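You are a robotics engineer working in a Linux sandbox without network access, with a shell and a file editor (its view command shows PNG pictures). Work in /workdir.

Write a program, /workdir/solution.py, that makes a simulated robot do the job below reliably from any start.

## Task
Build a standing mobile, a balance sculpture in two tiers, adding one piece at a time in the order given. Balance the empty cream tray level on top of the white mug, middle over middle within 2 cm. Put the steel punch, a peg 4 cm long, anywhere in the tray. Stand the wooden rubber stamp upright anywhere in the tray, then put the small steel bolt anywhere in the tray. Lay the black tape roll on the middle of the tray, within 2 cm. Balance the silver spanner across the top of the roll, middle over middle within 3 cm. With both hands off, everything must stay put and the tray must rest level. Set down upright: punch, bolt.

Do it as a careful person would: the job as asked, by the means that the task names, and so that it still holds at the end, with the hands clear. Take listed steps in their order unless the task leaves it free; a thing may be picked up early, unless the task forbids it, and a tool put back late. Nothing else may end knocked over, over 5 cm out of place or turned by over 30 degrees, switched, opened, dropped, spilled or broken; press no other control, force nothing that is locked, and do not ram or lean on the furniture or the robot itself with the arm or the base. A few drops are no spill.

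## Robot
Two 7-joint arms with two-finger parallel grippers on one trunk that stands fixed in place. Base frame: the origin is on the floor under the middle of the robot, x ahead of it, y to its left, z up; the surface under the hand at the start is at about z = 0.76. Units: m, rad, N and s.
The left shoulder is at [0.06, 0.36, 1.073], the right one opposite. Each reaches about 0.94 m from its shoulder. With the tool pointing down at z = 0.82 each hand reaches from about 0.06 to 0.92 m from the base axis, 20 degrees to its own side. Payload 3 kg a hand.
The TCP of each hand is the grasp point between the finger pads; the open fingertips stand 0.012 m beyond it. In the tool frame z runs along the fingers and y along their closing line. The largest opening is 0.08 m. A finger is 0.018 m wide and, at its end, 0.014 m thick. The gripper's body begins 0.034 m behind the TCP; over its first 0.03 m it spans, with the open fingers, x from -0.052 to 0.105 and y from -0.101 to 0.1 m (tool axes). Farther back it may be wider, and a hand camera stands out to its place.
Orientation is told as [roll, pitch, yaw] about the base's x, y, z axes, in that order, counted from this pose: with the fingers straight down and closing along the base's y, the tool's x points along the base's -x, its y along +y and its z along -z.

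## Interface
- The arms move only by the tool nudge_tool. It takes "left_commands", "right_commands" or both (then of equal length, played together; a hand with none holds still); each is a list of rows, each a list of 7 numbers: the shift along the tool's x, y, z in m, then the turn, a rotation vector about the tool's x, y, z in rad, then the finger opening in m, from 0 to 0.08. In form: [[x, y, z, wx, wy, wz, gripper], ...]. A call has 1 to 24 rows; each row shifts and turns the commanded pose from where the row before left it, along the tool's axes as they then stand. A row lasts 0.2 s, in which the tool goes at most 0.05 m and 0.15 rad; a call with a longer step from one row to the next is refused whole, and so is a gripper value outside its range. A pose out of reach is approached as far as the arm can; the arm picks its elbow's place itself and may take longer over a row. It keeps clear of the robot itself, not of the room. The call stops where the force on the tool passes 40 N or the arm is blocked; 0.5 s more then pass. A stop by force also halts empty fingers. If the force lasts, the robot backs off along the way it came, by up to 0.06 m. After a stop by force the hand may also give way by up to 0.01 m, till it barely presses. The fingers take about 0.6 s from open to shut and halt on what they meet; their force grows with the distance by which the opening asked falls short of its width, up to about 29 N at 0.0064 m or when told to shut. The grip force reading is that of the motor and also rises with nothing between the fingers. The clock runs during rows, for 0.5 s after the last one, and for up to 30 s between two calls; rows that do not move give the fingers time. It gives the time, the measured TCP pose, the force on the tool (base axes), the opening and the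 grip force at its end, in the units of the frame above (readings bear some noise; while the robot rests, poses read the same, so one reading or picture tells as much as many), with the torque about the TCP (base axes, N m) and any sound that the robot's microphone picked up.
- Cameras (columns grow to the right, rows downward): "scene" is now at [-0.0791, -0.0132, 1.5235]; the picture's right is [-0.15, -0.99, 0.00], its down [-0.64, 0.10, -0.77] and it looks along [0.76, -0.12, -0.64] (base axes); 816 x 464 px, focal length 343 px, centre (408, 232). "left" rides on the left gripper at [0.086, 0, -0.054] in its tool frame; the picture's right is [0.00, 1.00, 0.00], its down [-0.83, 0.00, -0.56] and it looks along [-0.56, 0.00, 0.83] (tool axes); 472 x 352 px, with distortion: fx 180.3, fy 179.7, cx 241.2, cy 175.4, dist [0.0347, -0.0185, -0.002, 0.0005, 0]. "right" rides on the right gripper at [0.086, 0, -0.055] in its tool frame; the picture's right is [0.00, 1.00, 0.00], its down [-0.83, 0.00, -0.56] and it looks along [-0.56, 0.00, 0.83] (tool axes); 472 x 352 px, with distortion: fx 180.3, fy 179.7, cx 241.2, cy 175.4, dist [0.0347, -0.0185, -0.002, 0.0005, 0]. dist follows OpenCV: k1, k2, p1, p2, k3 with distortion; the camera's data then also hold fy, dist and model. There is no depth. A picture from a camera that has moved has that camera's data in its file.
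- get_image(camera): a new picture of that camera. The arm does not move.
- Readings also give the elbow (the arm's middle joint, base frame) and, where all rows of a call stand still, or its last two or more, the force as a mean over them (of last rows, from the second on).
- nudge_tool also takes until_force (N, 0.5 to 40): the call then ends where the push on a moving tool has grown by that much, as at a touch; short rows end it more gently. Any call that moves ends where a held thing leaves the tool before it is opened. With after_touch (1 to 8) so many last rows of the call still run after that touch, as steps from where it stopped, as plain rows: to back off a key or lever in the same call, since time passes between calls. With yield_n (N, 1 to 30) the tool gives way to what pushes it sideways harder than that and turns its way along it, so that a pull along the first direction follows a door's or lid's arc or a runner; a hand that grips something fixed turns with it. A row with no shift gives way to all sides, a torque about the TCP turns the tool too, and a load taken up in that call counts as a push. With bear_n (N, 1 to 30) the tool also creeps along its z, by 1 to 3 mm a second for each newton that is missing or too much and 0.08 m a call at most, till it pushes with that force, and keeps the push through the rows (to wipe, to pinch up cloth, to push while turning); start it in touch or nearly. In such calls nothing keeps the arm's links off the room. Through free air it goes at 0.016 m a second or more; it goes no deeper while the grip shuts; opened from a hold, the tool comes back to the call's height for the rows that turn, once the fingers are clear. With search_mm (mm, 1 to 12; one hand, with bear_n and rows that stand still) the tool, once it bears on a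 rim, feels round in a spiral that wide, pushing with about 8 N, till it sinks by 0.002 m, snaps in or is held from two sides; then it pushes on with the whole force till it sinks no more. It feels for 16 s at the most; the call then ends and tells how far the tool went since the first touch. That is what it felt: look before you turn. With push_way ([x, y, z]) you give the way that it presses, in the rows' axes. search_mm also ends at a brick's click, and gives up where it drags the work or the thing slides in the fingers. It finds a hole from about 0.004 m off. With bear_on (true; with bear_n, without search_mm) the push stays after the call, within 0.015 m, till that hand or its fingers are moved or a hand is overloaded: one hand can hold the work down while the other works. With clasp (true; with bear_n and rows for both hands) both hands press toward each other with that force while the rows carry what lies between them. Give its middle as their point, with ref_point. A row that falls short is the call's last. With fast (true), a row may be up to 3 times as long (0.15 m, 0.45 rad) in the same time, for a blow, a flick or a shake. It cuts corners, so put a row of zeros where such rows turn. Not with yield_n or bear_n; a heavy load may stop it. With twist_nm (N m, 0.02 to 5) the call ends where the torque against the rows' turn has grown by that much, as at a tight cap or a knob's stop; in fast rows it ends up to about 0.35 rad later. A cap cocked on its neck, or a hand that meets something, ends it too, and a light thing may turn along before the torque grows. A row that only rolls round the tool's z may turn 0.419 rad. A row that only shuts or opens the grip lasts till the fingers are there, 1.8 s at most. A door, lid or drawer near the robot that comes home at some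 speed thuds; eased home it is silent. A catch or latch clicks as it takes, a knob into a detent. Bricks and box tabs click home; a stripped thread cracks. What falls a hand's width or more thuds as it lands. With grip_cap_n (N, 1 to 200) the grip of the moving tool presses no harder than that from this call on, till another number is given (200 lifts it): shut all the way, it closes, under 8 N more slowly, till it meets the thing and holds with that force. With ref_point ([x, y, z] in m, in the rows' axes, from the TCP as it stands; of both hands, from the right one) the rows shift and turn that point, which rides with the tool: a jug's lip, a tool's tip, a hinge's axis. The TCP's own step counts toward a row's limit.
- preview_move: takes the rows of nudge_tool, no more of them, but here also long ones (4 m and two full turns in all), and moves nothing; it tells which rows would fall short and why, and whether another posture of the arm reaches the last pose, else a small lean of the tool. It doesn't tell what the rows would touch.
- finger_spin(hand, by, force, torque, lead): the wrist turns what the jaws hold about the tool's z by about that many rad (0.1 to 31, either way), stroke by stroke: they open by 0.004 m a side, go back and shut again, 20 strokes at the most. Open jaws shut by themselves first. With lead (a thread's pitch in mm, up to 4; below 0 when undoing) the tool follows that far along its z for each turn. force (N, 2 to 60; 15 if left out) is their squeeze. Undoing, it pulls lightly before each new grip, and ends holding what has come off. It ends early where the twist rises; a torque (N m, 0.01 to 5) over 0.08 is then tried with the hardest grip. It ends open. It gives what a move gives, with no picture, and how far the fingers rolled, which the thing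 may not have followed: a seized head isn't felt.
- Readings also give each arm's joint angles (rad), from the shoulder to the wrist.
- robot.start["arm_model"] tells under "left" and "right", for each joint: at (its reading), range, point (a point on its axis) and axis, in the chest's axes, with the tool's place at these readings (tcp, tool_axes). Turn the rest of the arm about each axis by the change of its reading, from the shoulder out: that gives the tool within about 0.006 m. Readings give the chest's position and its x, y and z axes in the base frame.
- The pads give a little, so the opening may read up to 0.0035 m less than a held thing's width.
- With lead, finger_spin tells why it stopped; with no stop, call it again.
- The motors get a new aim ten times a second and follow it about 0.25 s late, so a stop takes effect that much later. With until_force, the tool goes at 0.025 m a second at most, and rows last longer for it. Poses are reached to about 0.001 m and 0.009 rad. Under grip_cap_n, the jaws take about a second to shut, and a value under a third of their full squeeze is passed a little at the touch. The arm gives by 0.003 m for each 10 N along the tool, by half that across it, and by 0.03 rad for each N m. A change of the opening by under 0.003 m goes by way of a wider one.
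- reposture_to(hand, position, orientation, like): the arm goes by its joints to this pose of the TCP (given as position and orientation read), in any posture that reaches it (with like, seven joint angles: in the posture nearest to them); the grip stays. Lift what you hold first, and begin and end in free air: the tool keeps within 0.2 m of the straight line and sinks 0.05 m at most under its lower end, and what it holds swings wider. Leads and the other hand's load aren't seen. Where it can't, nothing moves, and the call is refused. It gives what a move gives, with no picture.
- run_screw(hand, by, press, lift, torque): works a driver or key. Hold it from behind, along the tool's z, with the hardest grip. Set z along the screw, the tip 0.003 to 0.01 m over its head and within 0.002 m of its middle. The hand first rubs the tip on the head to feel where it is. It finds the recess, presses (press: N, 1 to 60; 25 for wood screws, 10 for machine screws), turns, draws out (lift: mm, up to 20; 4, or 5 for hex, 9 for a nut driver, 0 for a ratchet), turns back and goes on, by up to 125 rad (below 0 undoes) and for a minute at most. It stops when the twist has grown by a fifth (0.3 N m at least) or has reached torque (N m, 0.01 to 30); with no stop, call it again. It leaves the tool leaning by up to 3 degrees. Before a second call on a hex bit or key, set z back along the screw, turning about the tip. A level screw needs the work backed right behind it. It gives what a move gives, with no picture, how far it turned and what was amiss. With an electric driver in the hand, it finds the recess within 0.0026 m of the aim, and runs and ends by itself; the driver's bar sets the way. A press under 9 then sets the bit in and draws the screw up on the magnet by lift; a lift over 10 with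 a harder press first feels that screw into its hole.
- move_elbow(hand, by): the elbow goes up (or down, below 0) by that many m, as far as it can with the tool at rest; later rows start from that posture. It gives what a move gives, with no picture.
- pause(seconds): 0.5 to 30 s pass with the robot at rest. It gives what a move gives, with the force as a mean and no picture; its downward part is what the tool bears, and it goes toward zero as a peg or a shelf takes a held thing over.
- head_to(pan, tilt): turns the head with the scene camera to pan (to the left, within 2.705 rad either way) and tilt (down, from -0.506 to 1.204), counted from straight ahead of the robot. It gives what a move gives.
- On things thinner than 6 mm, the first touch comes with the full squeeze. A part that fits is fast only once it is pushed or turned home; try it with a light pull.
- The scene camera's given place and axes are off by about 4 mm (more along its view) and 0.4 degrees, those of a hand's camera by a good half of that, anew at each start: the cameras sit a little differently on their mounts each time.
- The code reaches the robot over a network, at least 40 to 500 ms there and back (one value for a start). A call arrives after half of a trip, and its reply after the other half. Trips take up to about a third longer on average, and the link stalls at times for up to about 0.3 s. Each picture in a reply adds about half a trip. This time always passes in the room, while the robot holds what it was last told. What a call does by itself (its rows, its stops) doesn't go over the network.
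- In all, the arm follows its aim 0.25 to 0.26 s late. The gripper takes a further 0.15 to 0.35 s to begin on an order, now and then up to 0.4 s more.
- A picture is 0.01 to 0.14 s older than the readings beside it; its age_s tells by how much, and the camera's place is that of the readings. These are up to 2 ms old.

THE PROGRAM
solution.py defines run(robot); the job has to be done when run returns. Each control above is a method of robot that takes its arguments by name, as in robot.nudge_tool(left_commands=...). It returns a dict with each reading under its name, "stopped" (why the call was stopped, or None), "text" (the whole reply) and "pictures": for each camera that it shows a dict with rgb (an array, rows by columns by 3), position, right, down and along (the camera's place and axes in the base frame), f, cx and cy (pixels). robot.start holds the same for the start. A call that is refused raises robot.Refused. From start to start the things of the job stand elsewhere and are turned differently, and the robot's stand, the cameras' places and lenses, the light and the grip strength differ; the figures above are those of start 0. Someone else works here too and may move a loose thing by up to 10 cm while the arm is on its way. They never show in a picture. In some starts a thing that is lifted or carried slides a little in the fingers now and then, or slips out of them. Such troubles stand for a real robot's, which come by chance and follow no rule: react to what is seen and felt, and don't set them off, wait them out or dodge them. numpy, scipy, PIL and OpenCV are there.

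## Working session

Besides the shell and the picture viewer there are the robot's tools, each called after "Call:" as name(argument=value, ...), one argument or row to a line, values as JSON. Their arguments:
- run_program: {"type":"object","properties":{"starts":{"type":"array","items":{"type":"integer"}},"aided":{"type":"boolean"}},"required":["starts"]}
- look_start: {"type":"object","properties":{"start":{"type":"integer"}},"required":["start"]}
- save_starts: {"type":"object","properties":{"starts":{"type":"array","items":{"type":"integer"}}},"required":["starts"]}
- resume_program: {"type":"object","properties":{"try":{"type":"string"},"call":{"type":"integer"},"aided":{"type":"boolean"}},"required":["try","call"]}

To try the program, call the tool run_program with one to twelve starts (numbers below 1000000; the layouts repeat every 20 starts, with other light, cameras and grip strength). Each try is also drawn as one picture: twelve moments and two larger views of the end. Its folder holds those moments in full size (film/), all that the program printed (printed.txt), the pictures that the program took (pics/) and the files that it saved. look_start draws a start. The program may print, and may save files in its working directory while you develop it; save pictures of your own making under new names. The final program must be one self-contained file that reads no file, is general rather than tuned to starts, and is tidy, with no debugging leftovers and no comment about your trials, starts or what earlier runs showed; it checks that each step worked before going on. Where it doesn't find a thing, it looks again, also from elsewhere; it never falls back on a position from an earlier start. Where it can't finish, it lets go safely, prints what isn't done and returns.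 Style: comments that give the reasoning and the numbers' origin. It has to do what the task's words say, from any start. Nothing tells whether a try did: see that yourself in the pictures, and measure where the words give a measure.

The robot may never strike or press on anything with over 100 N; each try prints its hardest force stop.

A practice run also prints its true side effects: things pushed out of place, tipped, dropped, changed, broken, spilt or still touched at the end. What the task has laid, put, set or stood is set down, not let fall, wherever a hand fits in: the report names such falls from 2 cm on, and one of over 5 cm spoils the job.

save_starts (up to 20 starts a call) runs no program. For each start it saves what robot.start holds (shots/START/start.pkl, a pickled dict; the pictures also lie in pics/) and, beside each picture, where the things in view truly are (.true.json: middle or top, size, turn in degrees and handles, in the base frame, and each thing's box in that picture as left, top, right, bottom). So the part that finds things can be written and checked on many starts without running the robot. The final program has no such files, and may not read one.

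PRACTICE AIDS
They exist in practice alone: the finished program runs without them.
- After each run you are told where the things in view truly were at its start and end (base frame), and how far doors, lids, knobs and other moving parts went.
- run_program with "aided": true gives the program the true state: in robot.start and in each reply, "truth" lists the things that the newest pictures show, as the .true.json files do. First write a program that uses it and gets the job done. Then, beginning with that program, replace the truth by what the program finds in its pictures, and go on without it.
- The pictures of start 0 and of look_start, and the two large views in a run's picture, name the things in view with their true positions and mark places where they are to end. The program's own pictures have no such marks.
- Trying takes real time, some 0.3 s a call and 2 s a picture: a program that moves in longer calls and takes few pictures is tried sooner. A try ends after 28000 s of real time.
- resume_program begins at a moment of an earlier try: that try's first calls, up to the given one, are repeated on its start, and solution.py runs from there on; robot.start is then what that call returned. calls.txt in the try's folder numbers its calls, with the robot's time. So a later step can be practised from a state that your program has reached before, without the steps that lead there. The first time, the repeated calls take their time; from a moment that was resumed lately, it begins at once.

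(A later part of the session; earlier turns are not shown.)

```bash
cd /workdir; cat src/d2_find.py src/b_arm.py
```

```text
# --------------------------------------------------------------------------------------
# Finding a thing: its colour gives places to try, its edges decide.
# --------------------------------------------------------------------------------------

# colour: the map in which it makes a blob; size: that blob's radius; period: the turn after
# which it looks the same (0 if round); least: the edge score from which a fit counts, set
# between what the thing itself and what other things score; share: the least part of its
# outline that has its colour (polished steel mirrors the bench, the roll is mostly black).
Look = namedtuple("Look", "colour size period least share")
LOOKS = {"tray": Look("pale", 0.070, np.pi, 0.55, 0.75), "mug": Look("pale", 0.035, 2 * np.pi, 0.50, 0.7),
         "roll": Look("wood", 0.035, 0, 0.45, 0.0), "stamp": Look("wood", 0.018, np.pi, 0.40, 0.4),
         "spanner": Look("pale", 0.040, 2 * np.pi, 0.38, 0.3), "punch": Look("pale", 0.010, np.pi, 0.40, 0.05),
         "bolt": Look("pale", 0.007, np.pi / 3, 0.27, 0.05)}
STEEL = ("spanner", "punch", "bolt")


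def ramp(values, low, high):
    return np.clip((values - low) / (high - low), 0, 1)


def colours(view):
    """How much each pixel looks like the green bench, like wood or card, or pale. Ratios
    make this independent of the light."""
    red, green, blue = cv2.GaussianBlur(view.rgb, (0, 0), 0.7).transpose(2, 0, 1)
    bench = ramp((green - red) / (green + red + 20), 0.06, 0.14) * ramp(green / (blue + 1), 0.85, 1.0)
    wood = ramp((red - blue) / (red + blue + 20), 0.10, 0.18) * (red > green)
    level = np.median(green[bench > 0.9]) if np.any(bench > 0.9) else 100
    pale = (1 - bench) * (1 - wood) * ramp(green / level, 0.4, 0.8)
    return {name: (values * view.open).astype(np.float32) for name, values in dict(bench=bench, wood=wood, pale=pale).items()}


def silhouette(view, things, grow=0):
    """1 where the things appear, widened by so many pixels."""
    mask = np.zeros(view.open.shape, np.uint8)
    for name, pose in things.items():
        for part in SHAPES[name].parts:
            pixels = view.project(along(contour(view.eye, part, pose), 0.002)[0])
            pixels = pixels[pixels[:, 0] > -1000]
            if len(pixels) > 2:
                cv2.fillConvexPoly(mask, cv2.convexHull((4 * pixels).round().astype(np.int32)), 1, shift=2)
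    return cv2.dilate(mask, cv2.getStructuringElement(cv2.MORPH_ELLIPSE, (2 * grow + 1,) * 2))


def colouring(view, name, pose, things):
    """The share of each colour inside a thing's outline, and of bench in a band round it."""
    per_mm = 0.001 * view.focal[0] / max((pose[:3, 3] - view.eye) @ view.axes[2], 0.02)
    body = silhouette(view, {name: pose})
    distance = cv2.distanceTransform(1 - body, cv2.DIST_L2, 3)
    free = (view.open > 0) & (silhouette(view, without(things, name), 2) == 0)
    inside, band = free & (body > 0), free & (distance > 1.2 + per_mm) & (distance < 2.5 + 8 * per_mm)
    shares = {colour: values[inside].sum() / max(inside.sum(), 1) for colour, values in view.colours.items()}
    return shares, view.colours["bench"][band].sum() / max(band.sum(), 1)


def fit_thing(view, name, pose, things, shift, turn=0.12, rounds=6):
    """The best fit of a thing that may have slid and turned so far on what it rests on."""
    hidden = screen(view.eye, name, pose, things)
    freedoms = sliding(stance(name, pose), shift, shift, turn if LOOKS[name].period else 0)
    return fit_edges(view, lambda pose: edges(view, name, pose, hidden), pose, freedoms, middle(name, pose), rounds)


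def merit(fit):
    """A fit's score, less where little of the thing is in sight: few edges fit anywhere."""
    return fit.score * min(fit.seen / 0.6, 1)


def poses_near(view, name, spot, things, shift, rests):
    """The best fitting poses of a thing near a spot, however it is turned: one in each posture."""
    for rest in rests:
        period = 2 * np.pi if fallen(rest) else LOOKS[name].period
        count = max(int(np.ceil(period / 0.45)), 1)
        rough = [fit_thing(view, name, frame(spot, yaw) @ rest, things, shift, period / count / 2, 2)
                 for yaw in np.linspace(0, period, count, endpoint=False)]
        fine = [fit_thing(view, name, fit.pose, things, shift / 4) for fit in sorted(rough, key=merit)[-3:]]
        yield max(fine, key=merit).pose


def with_handle(view, mug, things):
    """The mug, turned so that it covers most of what is pale. Its edges alone would rather have the
    handle out of sight, where it can't misfit."""
    gain = (view.colours["pale"] - 0.5 * view.open) * (1 - silhouette(view, without(things, "mug"), 2))
    return max((mug @ frame(yaw=yaw) for yaw in np.arange(48) * np.pi / 24),
               key=lambda pose: np.sum(gain * silhouette(view, {"mug": pose})))


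def lying_lines(things):
    """The poses in which the spanner can lie across the sculpture. It rests on the highest chord
    between two supports, one on each side of its middle, if that is not too steep to hold it."""
    spots = transform(at_height(things["tray"], 0), lattice((-0.1, -0.085, 0), (0.1, 0.085, 0), 0.005))
    arms = np.arange(0.002, 0.085, 0.004)
    for yaw in TURNS / 2:
        ahead, behind = (shaft_supports(spots[:, None] + way * arms[:, None] * heading(yaw), things) for way in (1, -1))
        slopes = ((ahead[:, :, None] - behind[:, None]) / (arms[:, None] + arms)).reshape(len(spots), -1)
        levels = np.tile(behind, len(arms)) + slopes * np.tile(arms, len(arms))
        for spot, level, slope in zip(spots, levels.max(1), slopes[np.arange(len(spots)), levels.argmax(1)]):
            if abs(slope) < 1.1:
                yield frame(spot + (level - SHAFT_UNDER) * UP, yaw, -np.arctan(slope))


def standing_line(touch, outward, offset):
    """The spanner with one end on the bench, leaning on this point of the tray's wall. offset:
    of that end from under the point, outward and along the wall."""
    across = np.cross(UP, outward)
    foot = touch * [1, 1, 0] + offset[0] * outward + offset[1] * across + (BENCH_Z + 0.002) * UP
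    x = unit(touch - foot)
    y = unit(across - x * (across @ x))
    pose = frame(foot + 0.085 * x)
    pose[:3, :3] = np.transpose([x, y, np.cross(x, y)])
    return pose @ frame(-0.0042 * UP)


def wall_points(tray):
    """Points just outside the tray's rim, each with the way outward."""
    points, directions = along(transform(tray, box(0.114, 0.099, TRAY_TOP, 0.016)), 0.007)
    return zip(points, np.cross(directions, UP))


def standing_lines(tray, near):
    """The poses in which a spanner that fell off the sculpture near some place can stand on the
    bench: it is longer than the tray is high."""
    for touch, outward in wall_points(tray):
        if np.linalg.norm((touch - near)[:2]) < 0.14:
            yield from (standing_line(touch, outward, offset) for offset in lattice((-0.03, -0.05), (0.12, 0.05), 0.008))


def likeliest_lines(views, lines, things, count):
    """Some distinct ones of the spanner's poses that have edges along the two sides of its shaft."""
    lines, sides = np.array(list(lines)).reshape(-1, 4, 4), lattice((-0.08, -0.0065, 0.005), (0.08, 0.0065, 0.005), 0.016)
    scores = np.zeros(len(lines))
    for view, first in itertools.product(views, range(0, len(lines), 2000)):
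        poses = lines[first:first + 2000]
        points = sides @ poses[:, :3, :3].transpose(0, 2, 1) + poses[:, None, :3, 3]
        matches = np.sum(view.sample(view.field(3), view.project(points)) * view.crossings(points, poses[:, None, :3, 0]), -1)
        points = points.reshape(-1, 3)
        unseen = along_walls(view.eye, things["tray"], points)
        for name, ceiling in (("tray", 0.0), ("roll", ROLL_TOP - 0.01)):
            if name in things:
                loop = contour(view.eye, SHAPES[name].parts[0], things[name])
                unseen |= covers(view.eye, loop, points, 0) & (points[:, 2] < things[name][2, 3] + ceiling)
        scores[first:first + 2000] += np.where(unseen.reshape(matches.shape), 0, matches).mean(1)
    chosen = []
    for line in lines[np.argsort(-scores)[:400]]:
        if all(np.abs(transform(line, sides) - transform(other, sides)).max() > 0.015 for other in chosen):
            chosen.append(line)
    return chosen[:count]


def lodged_poses(views, things, near):
    """The best fitting poses of a spanner that has fallen on the sculpture or against it."""
    options = [(line, roll) for line in likeliest_lines(views, lying_lines(things), things, 8) for roll in (0, np.pi)]
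    options += [(line, roll) for line in likeliest_lines(views, standing_lines(things["tray"], near), things, 5)
                for roll in TURNS[::3]]
    fits = []
    for (line, roll), end in itertools.product(options, (0, np.pi)):
        pose = line @ frame(0.0042 * UP, end, roll=roll) @ frame(-0.0042 * UP)
        freedoms = sliding(line, 0.02 if tilt_of(line) < 0.8 else 0.004, 0.006, 0.08) + [(0, 0, 0, *0.12 * line[:3, 1])]
        for view in views:
            hidden = screen(view.eye, "spanner", pose, things)
            fit = fit_edges(view, lambda pose: edges(view, "spanner", pose, hidden), pose, freedoms)
            pose, freedoms = fit.pose, 0.5 * np.array(freedoms)
        fits.append(fit)
    return [fit.pose for fit in sorted(fits, key=merit)[-8:]]


def best_fit(views, name, poses, things):
    """The pose that the views agree on best. A mishap has to show clearly; most of all a spanner
    on edge, whose outline is little more than a line and fits along any straight edge."""
    def agreed(pose):
        fits = [fit_thing(view, name, pose, things, 0.002) for view in views]
        doubt = 0.12 if on_edge(name, pose) else 0.03 if tilt_of(stance(name, pose)) > 1e-3 else 0.02 * (not upright(name, pose))
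        if name == "spanner" and "tray" in things and extent(name, pose)[0] > BENCH_Z + 0.002:
            shaft = transform(pose, lattice((-0.08, 0, 0.004), (0.08, 0, 0.004), 0.004))
            doubt += np.any(shaft[:, 2] < shaft_supports(shaft, things) - 0.008)    # it can't pass through things
        return fits[-1]._replace(score=np.mean([fit.score for fit in fits]) - doubt)
    return max(map(agreed, poses), key=merit)


def fit_leaning(view, poses):
    """The best fit of a tray that leans on the mug, from the likeliest of these poses. Free to
    tilt, its edges would fit the shadows inside it as well, so only its pale outline is used."""
    patches, _ = ndimage.label(ndimage.binary_opening(view.colours["pale"] > 0.5, np.ones((5, 5))))
    middles = view.project(np.array([pose[:3, 3] for pose in poses]))
    votes = np.bincount(ndimage.map_coordinates(patches, middles.T[::-1], order=0), minlength=2)
    pale = ndimage.binary_fill_holes(patches == 1 + np.argmax(votes[1:]))
    depth = ndimage.distance_transform_edt(pale) - ndimage.distance_transform_edt(~pale)

    def overlap(pose):
        body = silhouette(view, {"tray": pose}) * view.open > 0
        return np.sum(body & pale) / max(np.sum(body | pale), 1)

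    def refined(pose):
        for scale in (10, 3, 1):        # pixels of misfit from which a point counts less
            points = along(contour(view.eye, SHAPES["tray"].parts[0], pose), 0.008)[0]
            points = points[view.sample(view.open, view.project(points)) > 0.99]
            if len(points) < 30:
                return Fit(0.0, 0.0, pose)

            def misfit(motion):
                pixels = view.project(transform(moved(np.eye(4), motion, pose[:3, 3]), points))
                return ndimage.map_coordinates(depth, pixels.T[::-1], order=1, mode="nearest")
            most = np.repeat([0.03, 0.3], 3)
            best = optimize.least_squares(misfit, np.zeros(6), bounds=(-most, most), x_scale=most,
                                          loss="cauchy", f_scale=scale, max_nfev=20)
            pose = moved(pose, best.x, pose[:3, 3])
        return fit_thing(view, "tray", pose, {}, 0.001, 0.005)
    return max(map(refined, sorted(poses, key=overlap)[-10:]), key=lambda fit: overlap(fit.pose))


def leaning_poses(mug):
    """Poses of a tray that has tipped over the mug's rim, and slid down to the bench or been
    caught by the handle."""
    poses = [frame(mug[:3, 3] + 0.04 * heading(yaw) + MUG_TOP * UP, yaw, tilt) @ frame((slid, 0, 0), turn)
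             for yaw in TURNS for tilt in (0.5, 0.7, 0.9, 1.1) for slid in (0.0, 0.04, 0.08) for turn in TURNS[:12:3]]
    return [pose for pose in poses if extent("tray", pose)[0] > BENCH_Z - 0.015]


def seeds(view, name, things, region, count=5):
    """Places on the bench at which the picture has a blob of the thing's colour and size."""
    look, unknown = LOOKS[name], 1 - silhouette(view, without(things, name), 2)
    pixels = view.project(Bench.GRID + RIMS[name][:, 2].max() / 2 * UP)
    plan = view.sample(view.colours[look.colour] * unknown, pixels)
    if name in STEEL:       # small and slim: where the bench is mostly covered, it is something else
        clutter = view.sample((view.open - view.colours["bench"] - view.colours["wood"]) * unknown, pixels)
        plan *= ramp(cv2.GaussianBlur(clutter, (0, 0), 0.02 / Bench.CELL), 0.55, 0.3)
    sigma = 0.7 * look.size / Bench.CELL
    blob = cv2.GaussianBlur(plan, (0, 0), sigma) - cv2.GaussianBlur(plan, (0, 0), 2.5 * sigma)
    peaks = (blob == ndimage.maximum_filter(blob, 2 * int(sigma) + 3)) & region & (blob > 0.01)
    return list(Bench.GRID[peaks][np.argsort(-blob[peaks])[:count]])


def seeds_in_tray(view, name, things, count=3):
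    """Places on the tray's floor at which the picture has something darker than the floor."""
    tray = things["tray"]
    cells = np.dstack([*np.meshgrid(np.linspace(-0.1, 0.1, 101), np.linspace(-0.085, 0.085, 86)), np.full((86, 101), TRAY_FLOOR)])
    floor = transform(tray, cells)
    pixels = view.project(floor + 0.004 * UP)
    pieces = {other: things[other] for other in PIECES if other in things and other != name}
    free = view.sample(view.open * (1 - silhouette(view, pieces, 2)), pixels) > 0.9
    if not free.any():
        return []
    blue = view.sample(view.rgb, pixels)[..., 2]
    dark = free * ramp(blue / np.median(blue[free]), 0.8, 0.5)
    blob = cv2.GaussianBlur(dark, (0, 0), 350 * LOOKS[name].size)
    peaks = (blob == ndimage.maximum_filter(blob, 11)) & (blob > 0.02)
    return list(floor[peaks][np.argsort(-blob[peaks])[:count]])


def plausible(view, name, fit, things):
    """Whether a fit is good enough, and has the right colours, to be the thing."""
    look = LOOKS[name]
    if merit(fit) < look.least * (1 if view.on_hand else 0.8):      # the head's picture is coarser
        return False
    for other, pose in without(things, name, "tray", "roll").items() if name not in ("tray", "roll") else ():
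        if np.linalg.norm(middle(name, fit.pose) - middle(other, pose)) < (0.009 if "spanner" in (name, other) else 0.015):
            return False        # that is the other thing
    if name == "tray" and view.on_hand and raised(name, fit.pose) and not fallen(fit.pose):
        return fit.score > 0.65         # a level tray fits to 0.73 or more, a tipped one to 0.57 at most
    if name in PEGS and extent(name, fit.pose)[0] > BENCH_Z + 0.002:    # the tray's own edges fit a peg astride its wall
        return in_tray(things["tray"], transform(fit.pose, RIMS[name]) + UP).mean() > 0.75
    if extent(name, fit.pose)[0] > BENCH_Z + 0.002:     # the colours are for things on the bench
        return True
    inside, bench_around = colouring(view, name, fit.pose, things)
    return inside[look.colour] >= look.share and (name not in STEEL or bench_around > 0.6)


def search(view, name, things, region, rests):
    """The plausible fits of a thing in a picture."""
    spots = seeds(view, name, things, region)
    if name in PIECES and "tray" in things and not fallen(things["tray"]):
        spots += seeds_in_tray(view, name, things)
    base = {"tray": "mug", "spanner": "roll"}.get(name)
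    if base in things:
        spots.append(at_height(things[base], level_under(name, things[base][:3, 3], things))[:3, 3])
    shift = {"tray": 0.04, "roll": 0.055}.get(name, max(LOOKS[name].size, 0.014))   # how far off a seed may be
    fits = [best_fit([view], name, poses_near(view, name, spot, things, shift, rests), things) for spot in spots]
    if not any(plausible(view, name, fit, things) for fit in fits):
        if name == "tray" and "mug" in things:
            fits = [fit_leaning(view, leaning_poses(things["mug"]))]
        elif name == "spanner" and tray_is_up(things):
            fits = [best_fit([view], name, lodged_poses([view], things, view.eye), things)]
    return [fit for fit in fits if plausible(view, name, fit, things)]


def fit_held(view, name, pose, tool):
    """Where a thing hangs in the fingers, given where it should. It may have slid down or
    swung; that is believed only if it fits clearly better, as the hand shades the thing."""
    across = tool[:3, 1]

    def fit(sunk, sink, swing):
        freedoms = [(0, 0, sink, 0, 0, 0), (0, 0, 0, *swing * across), (0, 0, 0, *0.6 * swing * np.cross(across, UP)),
                    (0, 0, 0, 0, 0, 0.1)]
        return fit_edges(view, lambda pose: edges(view, name, pose), shifted(pose, -sunk * UP), freedoms, tool[:3, 3])
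    slid = max((fit(sunk, 0.005, 0.15) for sunk in (0.004, 0.013, 0.022)), key=lambda fit: fit.score)
    return slid.pose if slid.score > fit(0, 0.002, 0.04).score + 0.14 else pose


# --------------------------------------------------------------------------------------
# The arms: what they reach, what they would touch, and how they are moved.
# --------------------------------------------------------------------------------------

HANDS = ("left", "right")
SIDE = {"left": 1.0, "right": -1.0}
SHOULDER = {hand: np.array([0.06, 0.36 * SIDE[hand], 1.073]) for hand in HANDS}
# Link lengths from robot.start["arm_model"].
UPPER_ARM, FOREARM, WRIST_OFFSET, WRIST_BACK = 0.3266, 0.3928, 0.088, 0.207
# The last joint's range, counted toward the arm's own side, less 0.3 rad because the arm
# swings its elbow as it likes.
TWIST_RANGE = (-3.35, 1.78)
# The joints of a parked arm with its elbow up; the left arm's count the other way round.
PARKED = (-0.45, -0.34, -0.52, 2.38, -0.19, 1.06, 0.14)
WIDE_OPEN = 0.08


def other_hand(hand):
    return HANDS[hand == "left"]


def arm_posture(hand, tools):
    """Elbow-up posture for each tool pose: (reachable, stretch, twist, wrist, elbow)."""
    z_axis = tools[:, :3, 2]
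    top = tools[:, :3, 3] - WRIST_BACK * z_axis
    forearm = radial = unit((top - SHOULDER[hand]) * [1, 1, 0])
    for _ in range(4):
        outward = unit(forearm - z_axis * np.sum(forearm * z_axis, 1, keepdims=True))
        wrist = top - WRIST_OFFSET * outward
        span = np.linalg.norm(wrist - SHOULDER[hand], axis=1, keepdims=True)
        line = (wrist - SHOULDER[hand]) / span
        above = unit(UP - line * line[:, 2:])
        foot = (UPPER_ARM ** 2 - FOREARM ** 2 + span ** 2) / (2 * span)
        rise = np.sqrt(np.maximum(UPPER_ARM ** 2 - foot ** 2, 0))
        elbow = SHOULDER[hand] + foot * line + rise * above
        # The wrist's offset continues the forearm; where that points along the tool, the
        # arm keeps the offset radial by swinging its elbow.
        forearm = unit(wrist - elbow) + 0.3 * radial
    twist = SIDE[hand] * np.arctan2(-np.sum(outward * tools[:, :3, 1], 1),
                                    -np.sum(outward * tools[:, :3, 0], 1))
    twist = wrap(twist - np.mean(TWIST_RANGE)) + np.mean(TWIST_RANGE)
    span = span[:, 0]
    # From shoulder to wrist the arm spans 0.719 m when straight and about 0.25 m when folded.
    reachable = ((span > 0.27) & (span < 0.705) & (np.sum(outward * radial, 1) > 0.6)
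                 & (twist > TWIST_RANGE[0]) & (twist < TWIST_RANGE[1]))
    return reachable, span, twist, wrist, elbow


def hand_boxes(opening):
    """The hand as boxes (lowest corner, highest corner) in the tool frame."""
    boxes = [((-0.052, -0.101, -0.105), (0.040, 0.101, -0.034)),    # body
             ((0.030, -0.030, -0.105), (0.105, 0.030, -0.034)),     # camera and its bracket
             ((-0.055, -0.055, -0.270), (0.055, 0.055, -0.105))]    # flange and last link
    # A finger: its tip, then two steps for the slope out to its root.
    for half_width, inner, outer, z0, z1 in ((0.009, 0.0, 0.014, -0.004, 0.012),
                                             (0.010, 0.003, 0.020, -0.016, -0.004),
                                             (0.011, 0.008, 0.027, -0.034, -0.016)):
        near, far = opening / 2 + inner, opening / 2 + outer
        boxes += [((-half_width, near, z0), (half_width, far, z1)),
                  ((-half_width, -far, z0), (half_width, -near, z1))]
    return np.array(boxes)


def hand_points(opening):
    return np.vstack([lattice(low, high, 0.025) for low, high in hand_boxes(opening)])


def box_distance(points, boxes):
    """Smallest signed distance from any of the points to any of the boxes."""
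    if len(points) == 0:
        return np.inf
    middle, half = boxes.mean(1), (boxes[:, 1] - boxes[:, 0]) / 2
    over = np.abs(points[:, None] - middle) - half
    return (np.linalg.norm(np.maximum(over, 0), axis=2) + np.minimum(over.max(2), 0)).min()


def hand_clearance(tool, opening, points):
    local = transform(inverse(tool), points)
    return box_distance(local[np.abs(local[:, :2]).max(1) < 0.14], hand_boxes(opening))


def body_height(tool):
    """How far a leaning hand's body and camera are above the bench. Their corners are
    rounded off; these points were measured by touch."""
    return transform(tool, [(-0.052, 0, -0.045), (0.077, 0, -0.034), (0.105, 0, -0.054)])[:, 2].min() - BENCH_Z


def link_clearance(wrist, elbow, points):
    """Distance from the wrist and forearm, taken as 0.12 m thick and 0.22 m wide."""
    points = points[points[:, 2] > wrist[2] - 0.12]
    if len(points) == 0:
        return np.inf
    along = unit(elbow - wrist)
    across = unit(np.cross(UP, along))
    local = (points - wrist) @ np.array([along, across, np.cross(along, across)]).T
    return np.linalg.norm(local - np.clip(local, [0, -0.05, 0], [FOREARM, 0.05, 0]), axis=1).min() - 0.06


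class Trouble(Exception):
    """A step didn't work; the job goes on from a new look at the things concerned."""


class Dropped(Trouble):
    """The thing in the hand has left it."""


class Blocked(Trouble):
    """An arm met something or didn't get where it was sent."""


class Impasse(Trouble):
    """A thing can't be found, or there is no way to move it as things stand."""

    def __init__(self, name, reason):
        super().__init__(f"the {name} {reason}")
        self.name = name


class Arm:
    """One arm. Each move starts from the measured pose, so errors don't add up."""

    def __init__(self, robot, hand):
        self.robot, self.hand = robot, hand
        self.opening = WIDE_OPEN
        self.load = self.held = None    # the thing in the hand, and its pose in the tool frame
        self.read(robot.start)
        self.camera = camera_on_hand(robot.start["pictures"][hand], self)

    def read(self, reply):
        roll, pitch, yaw = reply[self.hand + "_orientation"]
        self.tool = frame(reply[self.hand + "_position"], yaw, pitch, roll) @ FINGERS_DOWN
        self.gap = reply[self.hand + "_finger_gap"]
        self.joints = reply[self.hand + "_joint angles"]

    def empty(self):
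        """The thinnest thing held, the tray's wall, keeps the fingers 3.7 mm apart."""
        return self.gap < 0.002

    def send(self, motions, **options):
        """Runs rows of motion; gives the reason if they were stopped."""
        rows = [[float(v) for v in motion] + [float(self.opening)] for motion in motions]
        try:
            reply = self.robot.nudge_tool(**{self.hand + "_commands": rows}, **options)
        except self.robot.Refused as refusal:
            raise Blocked(f"a move of the {self.hand} hand was refused: {refusal}")
        self.read(reply)
        lost = "left the tool" in (reply["stopped"] or "")
        if self.load and (lost or self.empty()):
            raise Dropped(f"the {self.load} slipped out of the hand")
        # A loss at the very end of one call stops the next in its first row.
        return self.send(motions, **options) if lost else reply["stopped"]

    def follow(self, poses, step, **options):
        """Runs through the poses at up to step m and 0.13 rad a row. Speeding up and slowing
        down over three rows halves the error at the end and is gentle on the load."""
        poses = [self.tool, *poses]
        cost = np.cumsum([0] + [max(np.linalg.norm(b[:3, 3] - a[:3, 3]) / step,
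                                    np.linalg.norm(turn_between(a, b)) / 0.13, 1e-6)
                                for a, b in zip(poses, poses[1:])])
        calls = int(np.ceil(cost[-1] / 20))
        count = int(np.ceil(cost[-1] / calls)) + 3
        speeds = np.minimum(np.minimum(np.arange(count) + 1, np.arange(count, 0, -1)), 4)
        for call in range(calls):
            rows, before = [], self.tool
            for mark in (call + np.cumsum(speeds) / speeds.sum()) / calls * cost[-1]:
                k = min(np.searchsorted(cost, mark), len(poses) - 1)
                after = between(poses[k - 1], poses[k], (mark - cost[k - 1]) / (cost[k] - cost[k - 1]))
                rows.append([*transform(inverse(before), after[:3, 3]), *turn_between(before, after)])
                before = after
            stopped = self.send(rows, **options)
            if stopped:
                raise Blocked(f"the {self.hand} hand was {stopped}")
            if (np.linalg.norm(self.tool[:3, 3] - before[:3, 3]) > 0.012
                    or np.linalg.norm(turn_between(self.tool, before)) > 0.08):
                raise Blocked(f"the {self.hand} hand fell short of its aim")

    def go(self, aim, step=0.03, **options):
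        self.follow([aim], step, **options)

    def rise_to(self, z, step=0.03):
        if z > self.tool[2, 3] + 0.002:
            self.go(at_height(self.tool, z), step)

    def settle(self, aim, step, **options):
        """Goes to the aim and trims away the millimetre or two by which a move misses."""
        for _ in range(4):
            if (np.linalg.norm(self.tool[:3, 3] - aim[:3, 3]) < 0.0008
                    and np.linalg.norm(turn_between(self.tool, aim)) < 0.01):
                return
            self.go(aim, step, **options)

    def arc_to(self, aim, bulge=0.0):
        """Poses along a path in polar coordinates about the shoulder: between two reachable
        poses it stays reachable, and the wrist turns the way that avoids its stop."""
        def polar(tool, twist):
            dx, dy = tool[:2, 3] - SHOULDER[self.hand][:2]
            azimuth = np.arctan2(dy, dx)
            guess = SIDE[self.hand] * twist
            turn = guess + wrap(yaw_of(tool) - azimuth - guess)
            return np.array([np.hypot(dx, dy), azimuth, tool[2, 3], turn, pitch_of(tool)])
        start, end = polar(self.tool, self.joints[6]), polar(aim, arm_posture(self.hand, aim[None])[2][0])
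        # A load is turned before it comes near its place.
        shares = np.minimum(np.linspace(0, [1, 1, 1, 1.6, 1.6] if self.load else np.ones(5), 61), 1)
        stages = start + shares * (end - start)
        stages[:, 0] += bulge * np.sin(np.linspace(0, np.pi, 61))
        return np.array([tool_frame(SHOULDER[self.hand] * [1, 1, 0] + radius * heading(azimuth) + z * UP,
                                    azimuth + turn, pitch) for radius, azimuth, z, turn, pitch in stages])

    def unwind(self):
        """As the arm swings its elbow, its first and third joints wind up against each other,
        till one meets its stop. This takes them back, and needs the room of the parking place."""
        if abs(self.joints[2] - PARKED[2]) > 0.4:
            try:
                self.read(self.robot.reposture_to(hand=self.hand, position=self.tool[:3, 3].tolist(), like=list(PARKED),
                                                  orientation=[0.0, 0.0, float(yaw_of(self.tool))]))
            except self.robot.Refused as refusal:
                print(f"The {self.hand} arm keeps its posture: {refusal}")

    def set_fingers(self, opening):
        self.opening = opening
        self.send([[0] * 6] * 2)

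    def feel_down(self, z, step=0.001, force=0.6):
        """Goes straight down, to the height z at most; tells whether it touched something.
        0.6 N is just over the sensor's noise, and half of what tips the empty tray."""
        depth = self.tool[2, 3] - z
        count = max(int(np.ceil(depth / step)), 1)
        row = [*(self.tool[:3, :3].T @ (-depth / count * UP)), 0, 0, 0]
        return any(self.send([row] * min(24, count - first), until_force=force) for first in range(0, count, 24))
```

```bash
cd /workdir; cat src/c_plan.py
```

```text
# --------------------------------------------------------------------------------------
# Planning: which hand takes a thing, how, by which route, and where it is set down.
# --------------------------------------------------------------------------------------

# height: of the TCP along the thing's own axis; width: of the part between the pads, as the
# fingers read it; play: by which they are wider on the way in; skews and shifts: of the hand
# against a thing that has fallen over.
Hold = namedtuple("Hold", "height width play skews shifts", defaults=(0.023, (0.0,), (0.0,)))
HOLDS = {
    "tray": Hold(0.019, 0.004),     # the wall, fingertips 3 mm over the floor
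    "punch": Hold(0.028, 0.009),    # the shank, above the foot
    "stamp": Hold(0.055, 0.024),    # the knob's widest part
    "bolt": Hold(0.021, 0.007),     # the shank, above the head
    "roll": Hold(0.034, 0.019),     # the wall: the roll is wider than the hand
    "spanner": Hold(0.0042, 0.013),  # the shaft's middle
}
# How high each is carried over the bench: just so that it falls clear of the fingers should it slip out.
LIFT = {"tray": 0.025, "punch": 0.028, "stamp": 0.031, "bolt": 0.022, "roll": 0.030, "spanner": 0.018}
LET_GO = 0.012      # the fingers open by this much to let go: 5 mm of play on each side
SCANT = 0.003       # the clearance that has to do where a thing is hemmed in
ENOUGH = 0.008      # least clearance planned for: sight is good to about 3 mm, the arm to 2
PLENTY = 0.025      # more clearance than this earns nothing
BERTH = 0.018       # kept beside and over things in passing
ALOFT = 0.105       # an empty hand travels this high: over the mug, wherever that may be
# The hand's pitch. Upright fingers first; a leaning hand reaches farther, or past a tall
# neighbour. To stand a fallen thing up, it leans as far as the bench allows, first one way
# and then the other.
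UPRIGHT, LEANING, RIGHTING = (0.0,), (-0.55, -0.3, 0.25, 0.45, 0.65), (-0.55, 0.85)

Goal = namedtuple("Goal", "pose any_yaw cost", defaults=(0.0,))
Move = namedtuple("Move", "score hand hold pick place")


def tip_depth(pitch):
    """How far the fingertips' lowest corner is under the TCP."""
    return 0.012 * np.cos(pitch) + 0.009 * abs(np.sin(pitch))


def makeshift_holds(name, pose):
    """Holds for getting a thing out of a tight spot: with little play, the spanner off its middle,
    and what has fallen over askew (the closing pads turn it straight), by its foot, or end to end."""
    hold = HOLDS[name]
    holds = [hold._replace(play=LET_GO)]
    if name == "spanner":
        holds += [holds[0]._replace(shifts=(-shift, shift)) for shift in (0.015, 0.03)]
    elif fallen(pose) and name != "tray":
        foot, length = np.vstack(SHAPES[name].parts[0]), RIMS[name][:, 2].max()
        across = transform(pose, foot) @ unit(np.cross(UP, pose[:3, 2]))
        holds += [hold._replace(skews=(-0.5, -0.25, 0.25, 0.5)),
                  Hold(foot[:, 2].mean(), np.ptp(across) - 0.001, LET_GO + 0.002, (-0.15, 0.0, 0.15))]
        if name in PEGS:
            holds.append(Hold(length / 2, length, LET_GO + 0.002, (1.42, 1.57, 1.72), (-0.005, 0.0, 0.005)))
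    return holds


def grasps(name, pose, hold, pitch):
    """The tool poses that hold a thing."""
    hub, own = transform(pose, hold.height * UP), yaw_of(pose)
    if name == "spanner":   # fingertips 1 mm over the bench, or as far under a slanting shaft as the pads are wide
        hub[2] += tip_depth(pitch) - 0.0032 - 0.009 * abs(pose[2, 0])
    hub[2] = max(hub[2], extent(name, pose)[0] + tip_depth(pitch) + 0.001)
    if name == "tray":      # the middle of a long wall, the shortest lever, unless that lies aslant
        half, way = (0.093, own + np.pi / 2) if abs(pose[2, 1]) < 0.2 else (0.108, own)
        spots = [(side * half * heading(way), way + flip) for side in (-1, 1) for flip in (-np.pi / 2, np.pi / 2)]
    elif name == "roll":    # anywhere round the wall, with either finger in the hole
        spots = [(0.0478 * heading(yaw + side), yaw) for yaw in TURNS for side in (-np.pi / 2, np.pi / 2)]
    elif name == "spanner":
        spots = [(shift * pose[:3, 0], own + flip) for shift in hold.shifts for flip in (0, np.pi)]
    elif fallen(pose):
        yaws = [np.arctan2(pose[1, 2], pose[0, 2]) + skew + flip for skew in hold.skews for flip in (0, np.pi)]
        spots = [(shift * heading(yaw), yaw) for yaw in yaws for shift in hold.shifts]
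    else:                   # shanks and knob are round
        spots = [(0, yaw + own * (name == "stamp")) for yaw in TURNS]
    tools = [tool_frame(hub + offset, yaw, pitch) for offset, yaw in spots]
    # A leaning tray, or the stamp's block on its narrow end, may be in the way of the hand's body.
    own_points, body = transform(pose, RIMS[name]), hand_boxes(0.0)[:2]
    return [tool for tool in tools if not fallen(pose) or box_distance(transform(inverse(tool), own_points), body) > SCANT]


def set_downs(name, goal, held):
    """The tool poses that bring a thing, held at this pose in the tool frame, to the goal.
    Where the bench keeps the hand from pitching far enough, a peg is set down on its
    foot's edge: it tips over only from 0.45 rad on, so from 0.3 it rights itself."""
    up = held[:3, :3] @ goal.pose[2, :3]
    wanted, level = np.arctan2(up[0], -up[2]), extent(name, goal.pose)[0]
    for pitch in wanted - np.sign(wanted) * np.arange(0, 0.31, 0.03):
        tool = tool_frame((0, 0, 0), 0, pitch)
        thing = tool @ held
        tool = shifted(tool, [-thing[0, 3], -thing[1, 3], level - extent(name, thing)[0]])
        if -0.6 < pitch < 1.3 and body_height(tool) > 0.004:
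            turn = goal.pose[:3, :3] @ thing[:3, :3].T
            yaws = TURNS if goal.any_yaw else [np.arctan2(turn[1, 0] - turn[0, 1], turn[0, 0] + turn[1, 1])]
            return [frame(goal.pose[:3, 3] * [1, 1, 0], yaw) @ tool for yaw in yaws]
    return []


class Space:
    """Rates tool poses among some things. mishaps: (hand, tool pose) pairs that went wrong;
    least: the clearance that a pose must have."""

    def __init__(self, things, bench, mishaps, least):
        self.points, self.bench, self.mishaps, self.least = obstacle_points(things), bench, mishaps, least
        self.clutter, self.known = bench.clutter(), {}
        self.body = hand_points(0.0)

    def rate(self, hand, tools, opening):
        """A score for each pose, about its clearance in m; -inf if it can't be used."""
        keys = [(hand, opening, (np.round(tool[:3], 3) + 0.0).tobytes()) for tool in tools]
        fresh = [k for k, key in enumerate(keys) if key not in self.known]
        if fresh:
            poses = np.array([tools[k] for k in fresh])
            reachable, span, twist, wrist, elbow = arm_posture(hand, poses)
            reachable &= arm_posture(hand, poses + frame(0.1 * UP) - np.eye(4))[0]     # and the way in
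            for i, k in enumerate(fresh):
                self.known[keys[k]] = -np.inf
                if not reachable[i]:
                    continue
                room = min(hand_clearance(poses[i], opening, self.points),
                           link_clearance(wrist[i], elbow[i], self.points) - 0.01)
                if room >= self.least:
                    self.known[keys[k]] = min(room, PLENTY) - self.strain(hand, poses[i], span[i], twist[i])
        return np.array([self.known[key] for key in keys])

    def strain(self, hand, tool, span, twist):
        """What a pose loses for a stretched arm, a wrist near its stop, a leaning hand, a hand
        low over clutter, or a mishap there; scaled to compare with m of clearance. A second
        mishap rules it out."""
        body = transform(tool, self.body)
        body = body[self.bench.at(self.clutter, body)]
        over_clutter = np.clip(BENCH_Z + 0.07 - body[:, 2], 0, 0.03).sum()
        mishaps = sum(other == hand and apart(tool, pose) < 0.04 and np.linalg.norm(turn_between(tool, pose)) < 0.4
                      for other, pose in self.mishaps)
        return (0.15 * max(span - 0.66, 0) + 0.15 * max(0.31 - span, 0) + 0.0005 * abs(twist + 0.4)
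                + 0.012 * abs(pitch_of(tool)) + min(0.1 * over_clutter, 0.03) + (0, 0.02, np.inf)[min(mishaps, 2)])


def best_place(name, hand, held, width, goals, space, like=None):
    """The best (score, tool pose) for setting down a thing that is held, or None. like: a
    pose to stay with, unless another is clearly better."""
    options = [(tool, goal.cost) for goal in goals for tool in set_downs(name, goal, held)]
    if not options:
        return None
    tools, costs = zip(*options)
    scores = space.rate(hand, tools, width + LET_GO) - costs
    if like is not None:
        scores -= [0.03 * min(abs(wrap(yaw_of(tool) - yaw_of(like))) + 10 * apart(tool, like), 0.3) for tool in tools]
    k = int(np.argmax(scores))
    return (scores[k], tools[k]) if np.isfinite(scores[k]) else None


def picks(name, pose, space, pitches, holds=None):
    """The usable grasps as (score, hand, hold, tool pose), best first."""
    found = []
    for hold in holds or [HOLDS[name]]:
        tools = [tool for pitch in pitches for tool in grasps(name, pose, hold, pitch)]
        found += [(score, hand, hold, tool) for hand in HANDS
                  for score, tool in zip(space.rate(hand, tools, hold.width + hold.play), tools) if np.isfinite(score)]
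    return sorted(found, key=lambda pick: -pick[0])


def best_move(name, pose, options, goals, space):
    """The best way to take a thing by one of these picks to one of the goals, or None."""
    best = None
    for score, hand, hold, tool in options:
        if best and score * 1.2 + 0.2 * PLENTY <= best.score:
            break
        place = best_place(name, hand, inverse(tool) @ pose, hold.width, goals, space)
        if place:
            # The tighter end counts most; a shorter turn of the wrist breaks ties.
            total = min(score, place[0]) + 0.2 * (score + place[0]) - 0.0003 * abs(wrap(yaw_of(place[1]) - yaw_of(tool)))
            if not best or total > best.score:
                best = Move(total, hand, hold, tool, place[1])
    return best


def direct_move(name, pose, goals, space, pitches):
    return best_move(name, pose, picks(name, pose, space, pitches), goals, space)


def goals_on_tray(name, things):
    """Where a piece may go, given what stands on the mug so far.

    The tray (120 g) tips when the common weight leaves the mug's rim, 39 mm from the
    middle. The roll needs the inner 57.5 mm, so the punch (45 g) stands just outside that,
    at one end, and draws the weight 22 mm off; the stamp (30 g) at the other end draws
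    it back. The bolt (10 g) goes beside the punch, where the tall stamp is out of the
    hand's way. The spanner lies across the tray, so that it points at neither."""
    tray = things["tray"]
    floor = frame(tray[:3, 3] + TRAY_FLOOR * UP, yaw_of(tray))
    if name == "punch":
        return [Goal(floor @ frame((end * 0.080, 0, 0)), True) for end in (-1, 1)]
    end = np.sign(transform(inverse(floor), things["punch"][:3, 3])[0])
    if name == "stamp":     # midway between the roll's place and the wall
        return [Goal(floor @ frame((-end * 0.082, 0, 0), yaw), False) for yaw in (-np.pi / 2, np.pi / 2)]
    if name == "bolt":
        return [Goal(floor @ frame((end * 0.060, side * 0.056, 0)), True) for side in (-1, 1)]
    if name == "roll":
        return [Goal(floor, True)]
    top = things["roll"][:3, 3] + (ROLL_TOP - SHAFT_UNDER) * UP
    face = RESTS[name][int(things[name][2, 2] < 0)]
    return [Goal(frame(top, yaw_of(tray) + side * np.pi / 2 + skew) @ face, False, 0.01 * abs(skew))
            for side in (-1, 1) for skew in (0, -0.4, 0.4)]


def goals_of(name, things):
    """Where a thing may go in the sculpture. The tray is best with a long side toward the roll and
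    the spanner, which then needn't pass over the other pieces, and with both ends in easy reach."""
    if name != "tray":
        return goals_on_tray(name, things)
    top = things["mug"][:3, 3] + MUG_TOP * UP
    traffic = unit((things["roll"][:3, 3] + things["spanner"][:3, 3] - 2 * top) * [1, 1, 0])

    def cost(yaw):
        radii = [min(np.linalg.norm((top + end * heading(yaw) - SHOULDER[hand])[:2]) for hand in HANDS) for end in (-0.082, 0.082)]
        return 0.008 * abs(traffic @ heading(yaw)) + 0.2 * (max(max(radii) - 0.72, 0) + max(0.36 - min(radii), 0))
    return [Goal(frame(top, yaw), False, cost(yaw)) for yaw in TURNS]


def free_spots(name, rest, near, hands, obstacles, bench):
    """Goals on the bare bench for a thing in this posture, near a place and with room for
    a hand round them, best first. hands: groups of hands; one of each must reach there.
    obstacles: sets of things to keep away from."""
    from_things = np.min([bench.room(bench.covered_by(things)) for things in obstacles], 0)
    from_rest = np.minimum(bench.room(bench.clutter()), bench.room(~bench.top) - 0.03)
    spots = Bench.GRID[::6, ::6].reshape(-1, 3)
    for group in hands:
        radii = [np.linalg.norm((spots - SHOULDER[hand])[:, :2], axis=1) for hand in group]
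        spots = spots[np.any([(radius > 0.37) & (radius < 0.78) for radius in radii], 0)] if group else spots[:0]
    # A long or fallen thing has to point a way that suits the hand; the others may point anywhere.
    pointed = name in ("tray", "spanner") or fallen(rest)
    corners = transform(rest, RIMS[name])
    footprint = lattice(corners.min(0) * [1, 1, 0], corners.max(0) * [1, 1, 0], 0.02)
    goals = []
    for yaw in TURNS[::3] if pointed else [0]:
        points = spots[:, None] + transform(frame(yaw=yaw), footprint)
        room, margin = bench.at(from_things, points).min(1), bench.at(from_rest, points).min(1)
        costs = (np.linalg.norm((spots - near)[:, :2], axis=1) + 4 * np.maximum(0.11 - room, 0)
                 + 2 * np.maximum(0.06 - margin, 0))
        goals += [Goal(frame(spots[k], yaw) @ rest, not pointed, 0.02 * costs[k])
                  for k in np.flatnonzero((room > 0.025) & (margin > 0.015))]
    return sorted(goals, key=lambda goal: goal.cost)


def route(arm, aim, things, bench):
    """Tool poses from above where the hand is to above the aim, over everything on the way.
    A load is kept low and over the bench, and round things rather than over them where a
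    wider or tighter arc does that: a slip is then a short fall on bare bench."""
    relief, from_edge = bench.relief(things, BERTH), bench.room(~bench.top)
    body = hand_points(arm.opening)
    if arm.load:
        # The smaller copies of its edges fill its underside: the mug would fit between the tray's.
        body = np.vstack([body] + [transform(arm.held, RIMS[arm.load][::3] * (scale, scale, 1)) for scale in (1, 0.6, 0.2)])
    lift = LIFT.get(arm.load, ALOFT)
    berth = BERTH * (2 if arm.load == "tray" else 1)    # the hand's camera can't see the tray sag
    under_link = np.array([0.06 * (heading(angle) - UP) for angle in TURNS[::4]])
    best = None
    for bulge in (0, -0.06, 0.06, -0.13, 0.13) if arm.load else (0,):
        tools = arm.arc_to(aim, bulge)
        reachable, _, _, wrist, elbow = arm_posture(arm.hand, tools)
        if bulge and not reachable.all():
            continue
        points = body @ tools[:, :3, :3].transpose(0, 2, 1) + tools[:, None, :3, 3]
        swept = np.cumsum(np.r_[0, np.linalg.norm(np.diff(points[..., :2], axis=0), axis=2).mean(1)])
        points = np.hstack([points] + [(wrist + share * (elbow - wrist))[:, None] + under_link for share in (0, 0.3)])
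        floor = bench.at(relief, points)
        lacking = np.maximum(floor + berth * (floor > 0), lift) + BENCH_Z - points[..., 2]
        needs = tools[:, 2, 3] + lacking.max(1)
        heights = np.max(needs - 2.5 * np.abs(swept - swept[:, None]), axis=1)      # climbs of 68 degrees
        tools[:, 2, 3] = heights if arm.load else np.maximum(heights, tools[:, 2, 3])
        centres = (tools @ arm.held if arm.load else tools)[:, :3, 3]
        risk = 0.03 + centres[:, 2] - BENCH_Z + 6 * np.maximum(0.06 - bench.at(from_edge, centres), 0)
        cost = np.sum(risk[1:] * np.linalg.norm(np.diff(centres, axis=0), axis=1))
        if not best or cost < best[0]:
            best = cost, tools
    return best[1]


def hover_height(name, pose):
    """The TCP's height for a good look at the whole of a thing."""
    low, high = extent(name, pose)
    return max(high + 0.085, low + (0.17 if name == "tray" else ALOFT + 0.016))


def vantages(name, things, z, space, arms):
    """Places at the height z for a close look at a thing, as (hand, tool pose, camera's
    place), best first: little of it hidden, room round the hand, and a short way there."""
    pose, found = things[name], []
    base, outline = middle(name, pose), transform(pose, RIMS[name][::4])
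    for arm in arms.values():
        tools = [tool_frame(base + (z + extra - base[2]) * (np.tan(pitch) * heading(yaw) + UP), yaw, pitch)
                 for yaw in TURNS[::2] for pitch in (0, -0.35, 0.35) for extra in (0, 0.06)]
        for tool, score in zip(tools, space.rate(arm.hand, tools, WIDE_OPEN)):
            if np.isfinite(score):
                eye = (tool @ arm.camera)[:3, 3]
                hidden = screen(eye, name, pose, things)(outline).mean()
                way = apart(tool, arm.tool) + 0.1 * abs(wrap(yaw_of(tool) - yaw_of(arm.tool)))
                found.append((score - 0.05 * hidden - 0.01 * way - 0.1 * (tool[2, 3] - z), arm.hand, tool, eye))
    return [entry[1:] for entry in sorted(found, key=lambda entry: -entry[0])]
```

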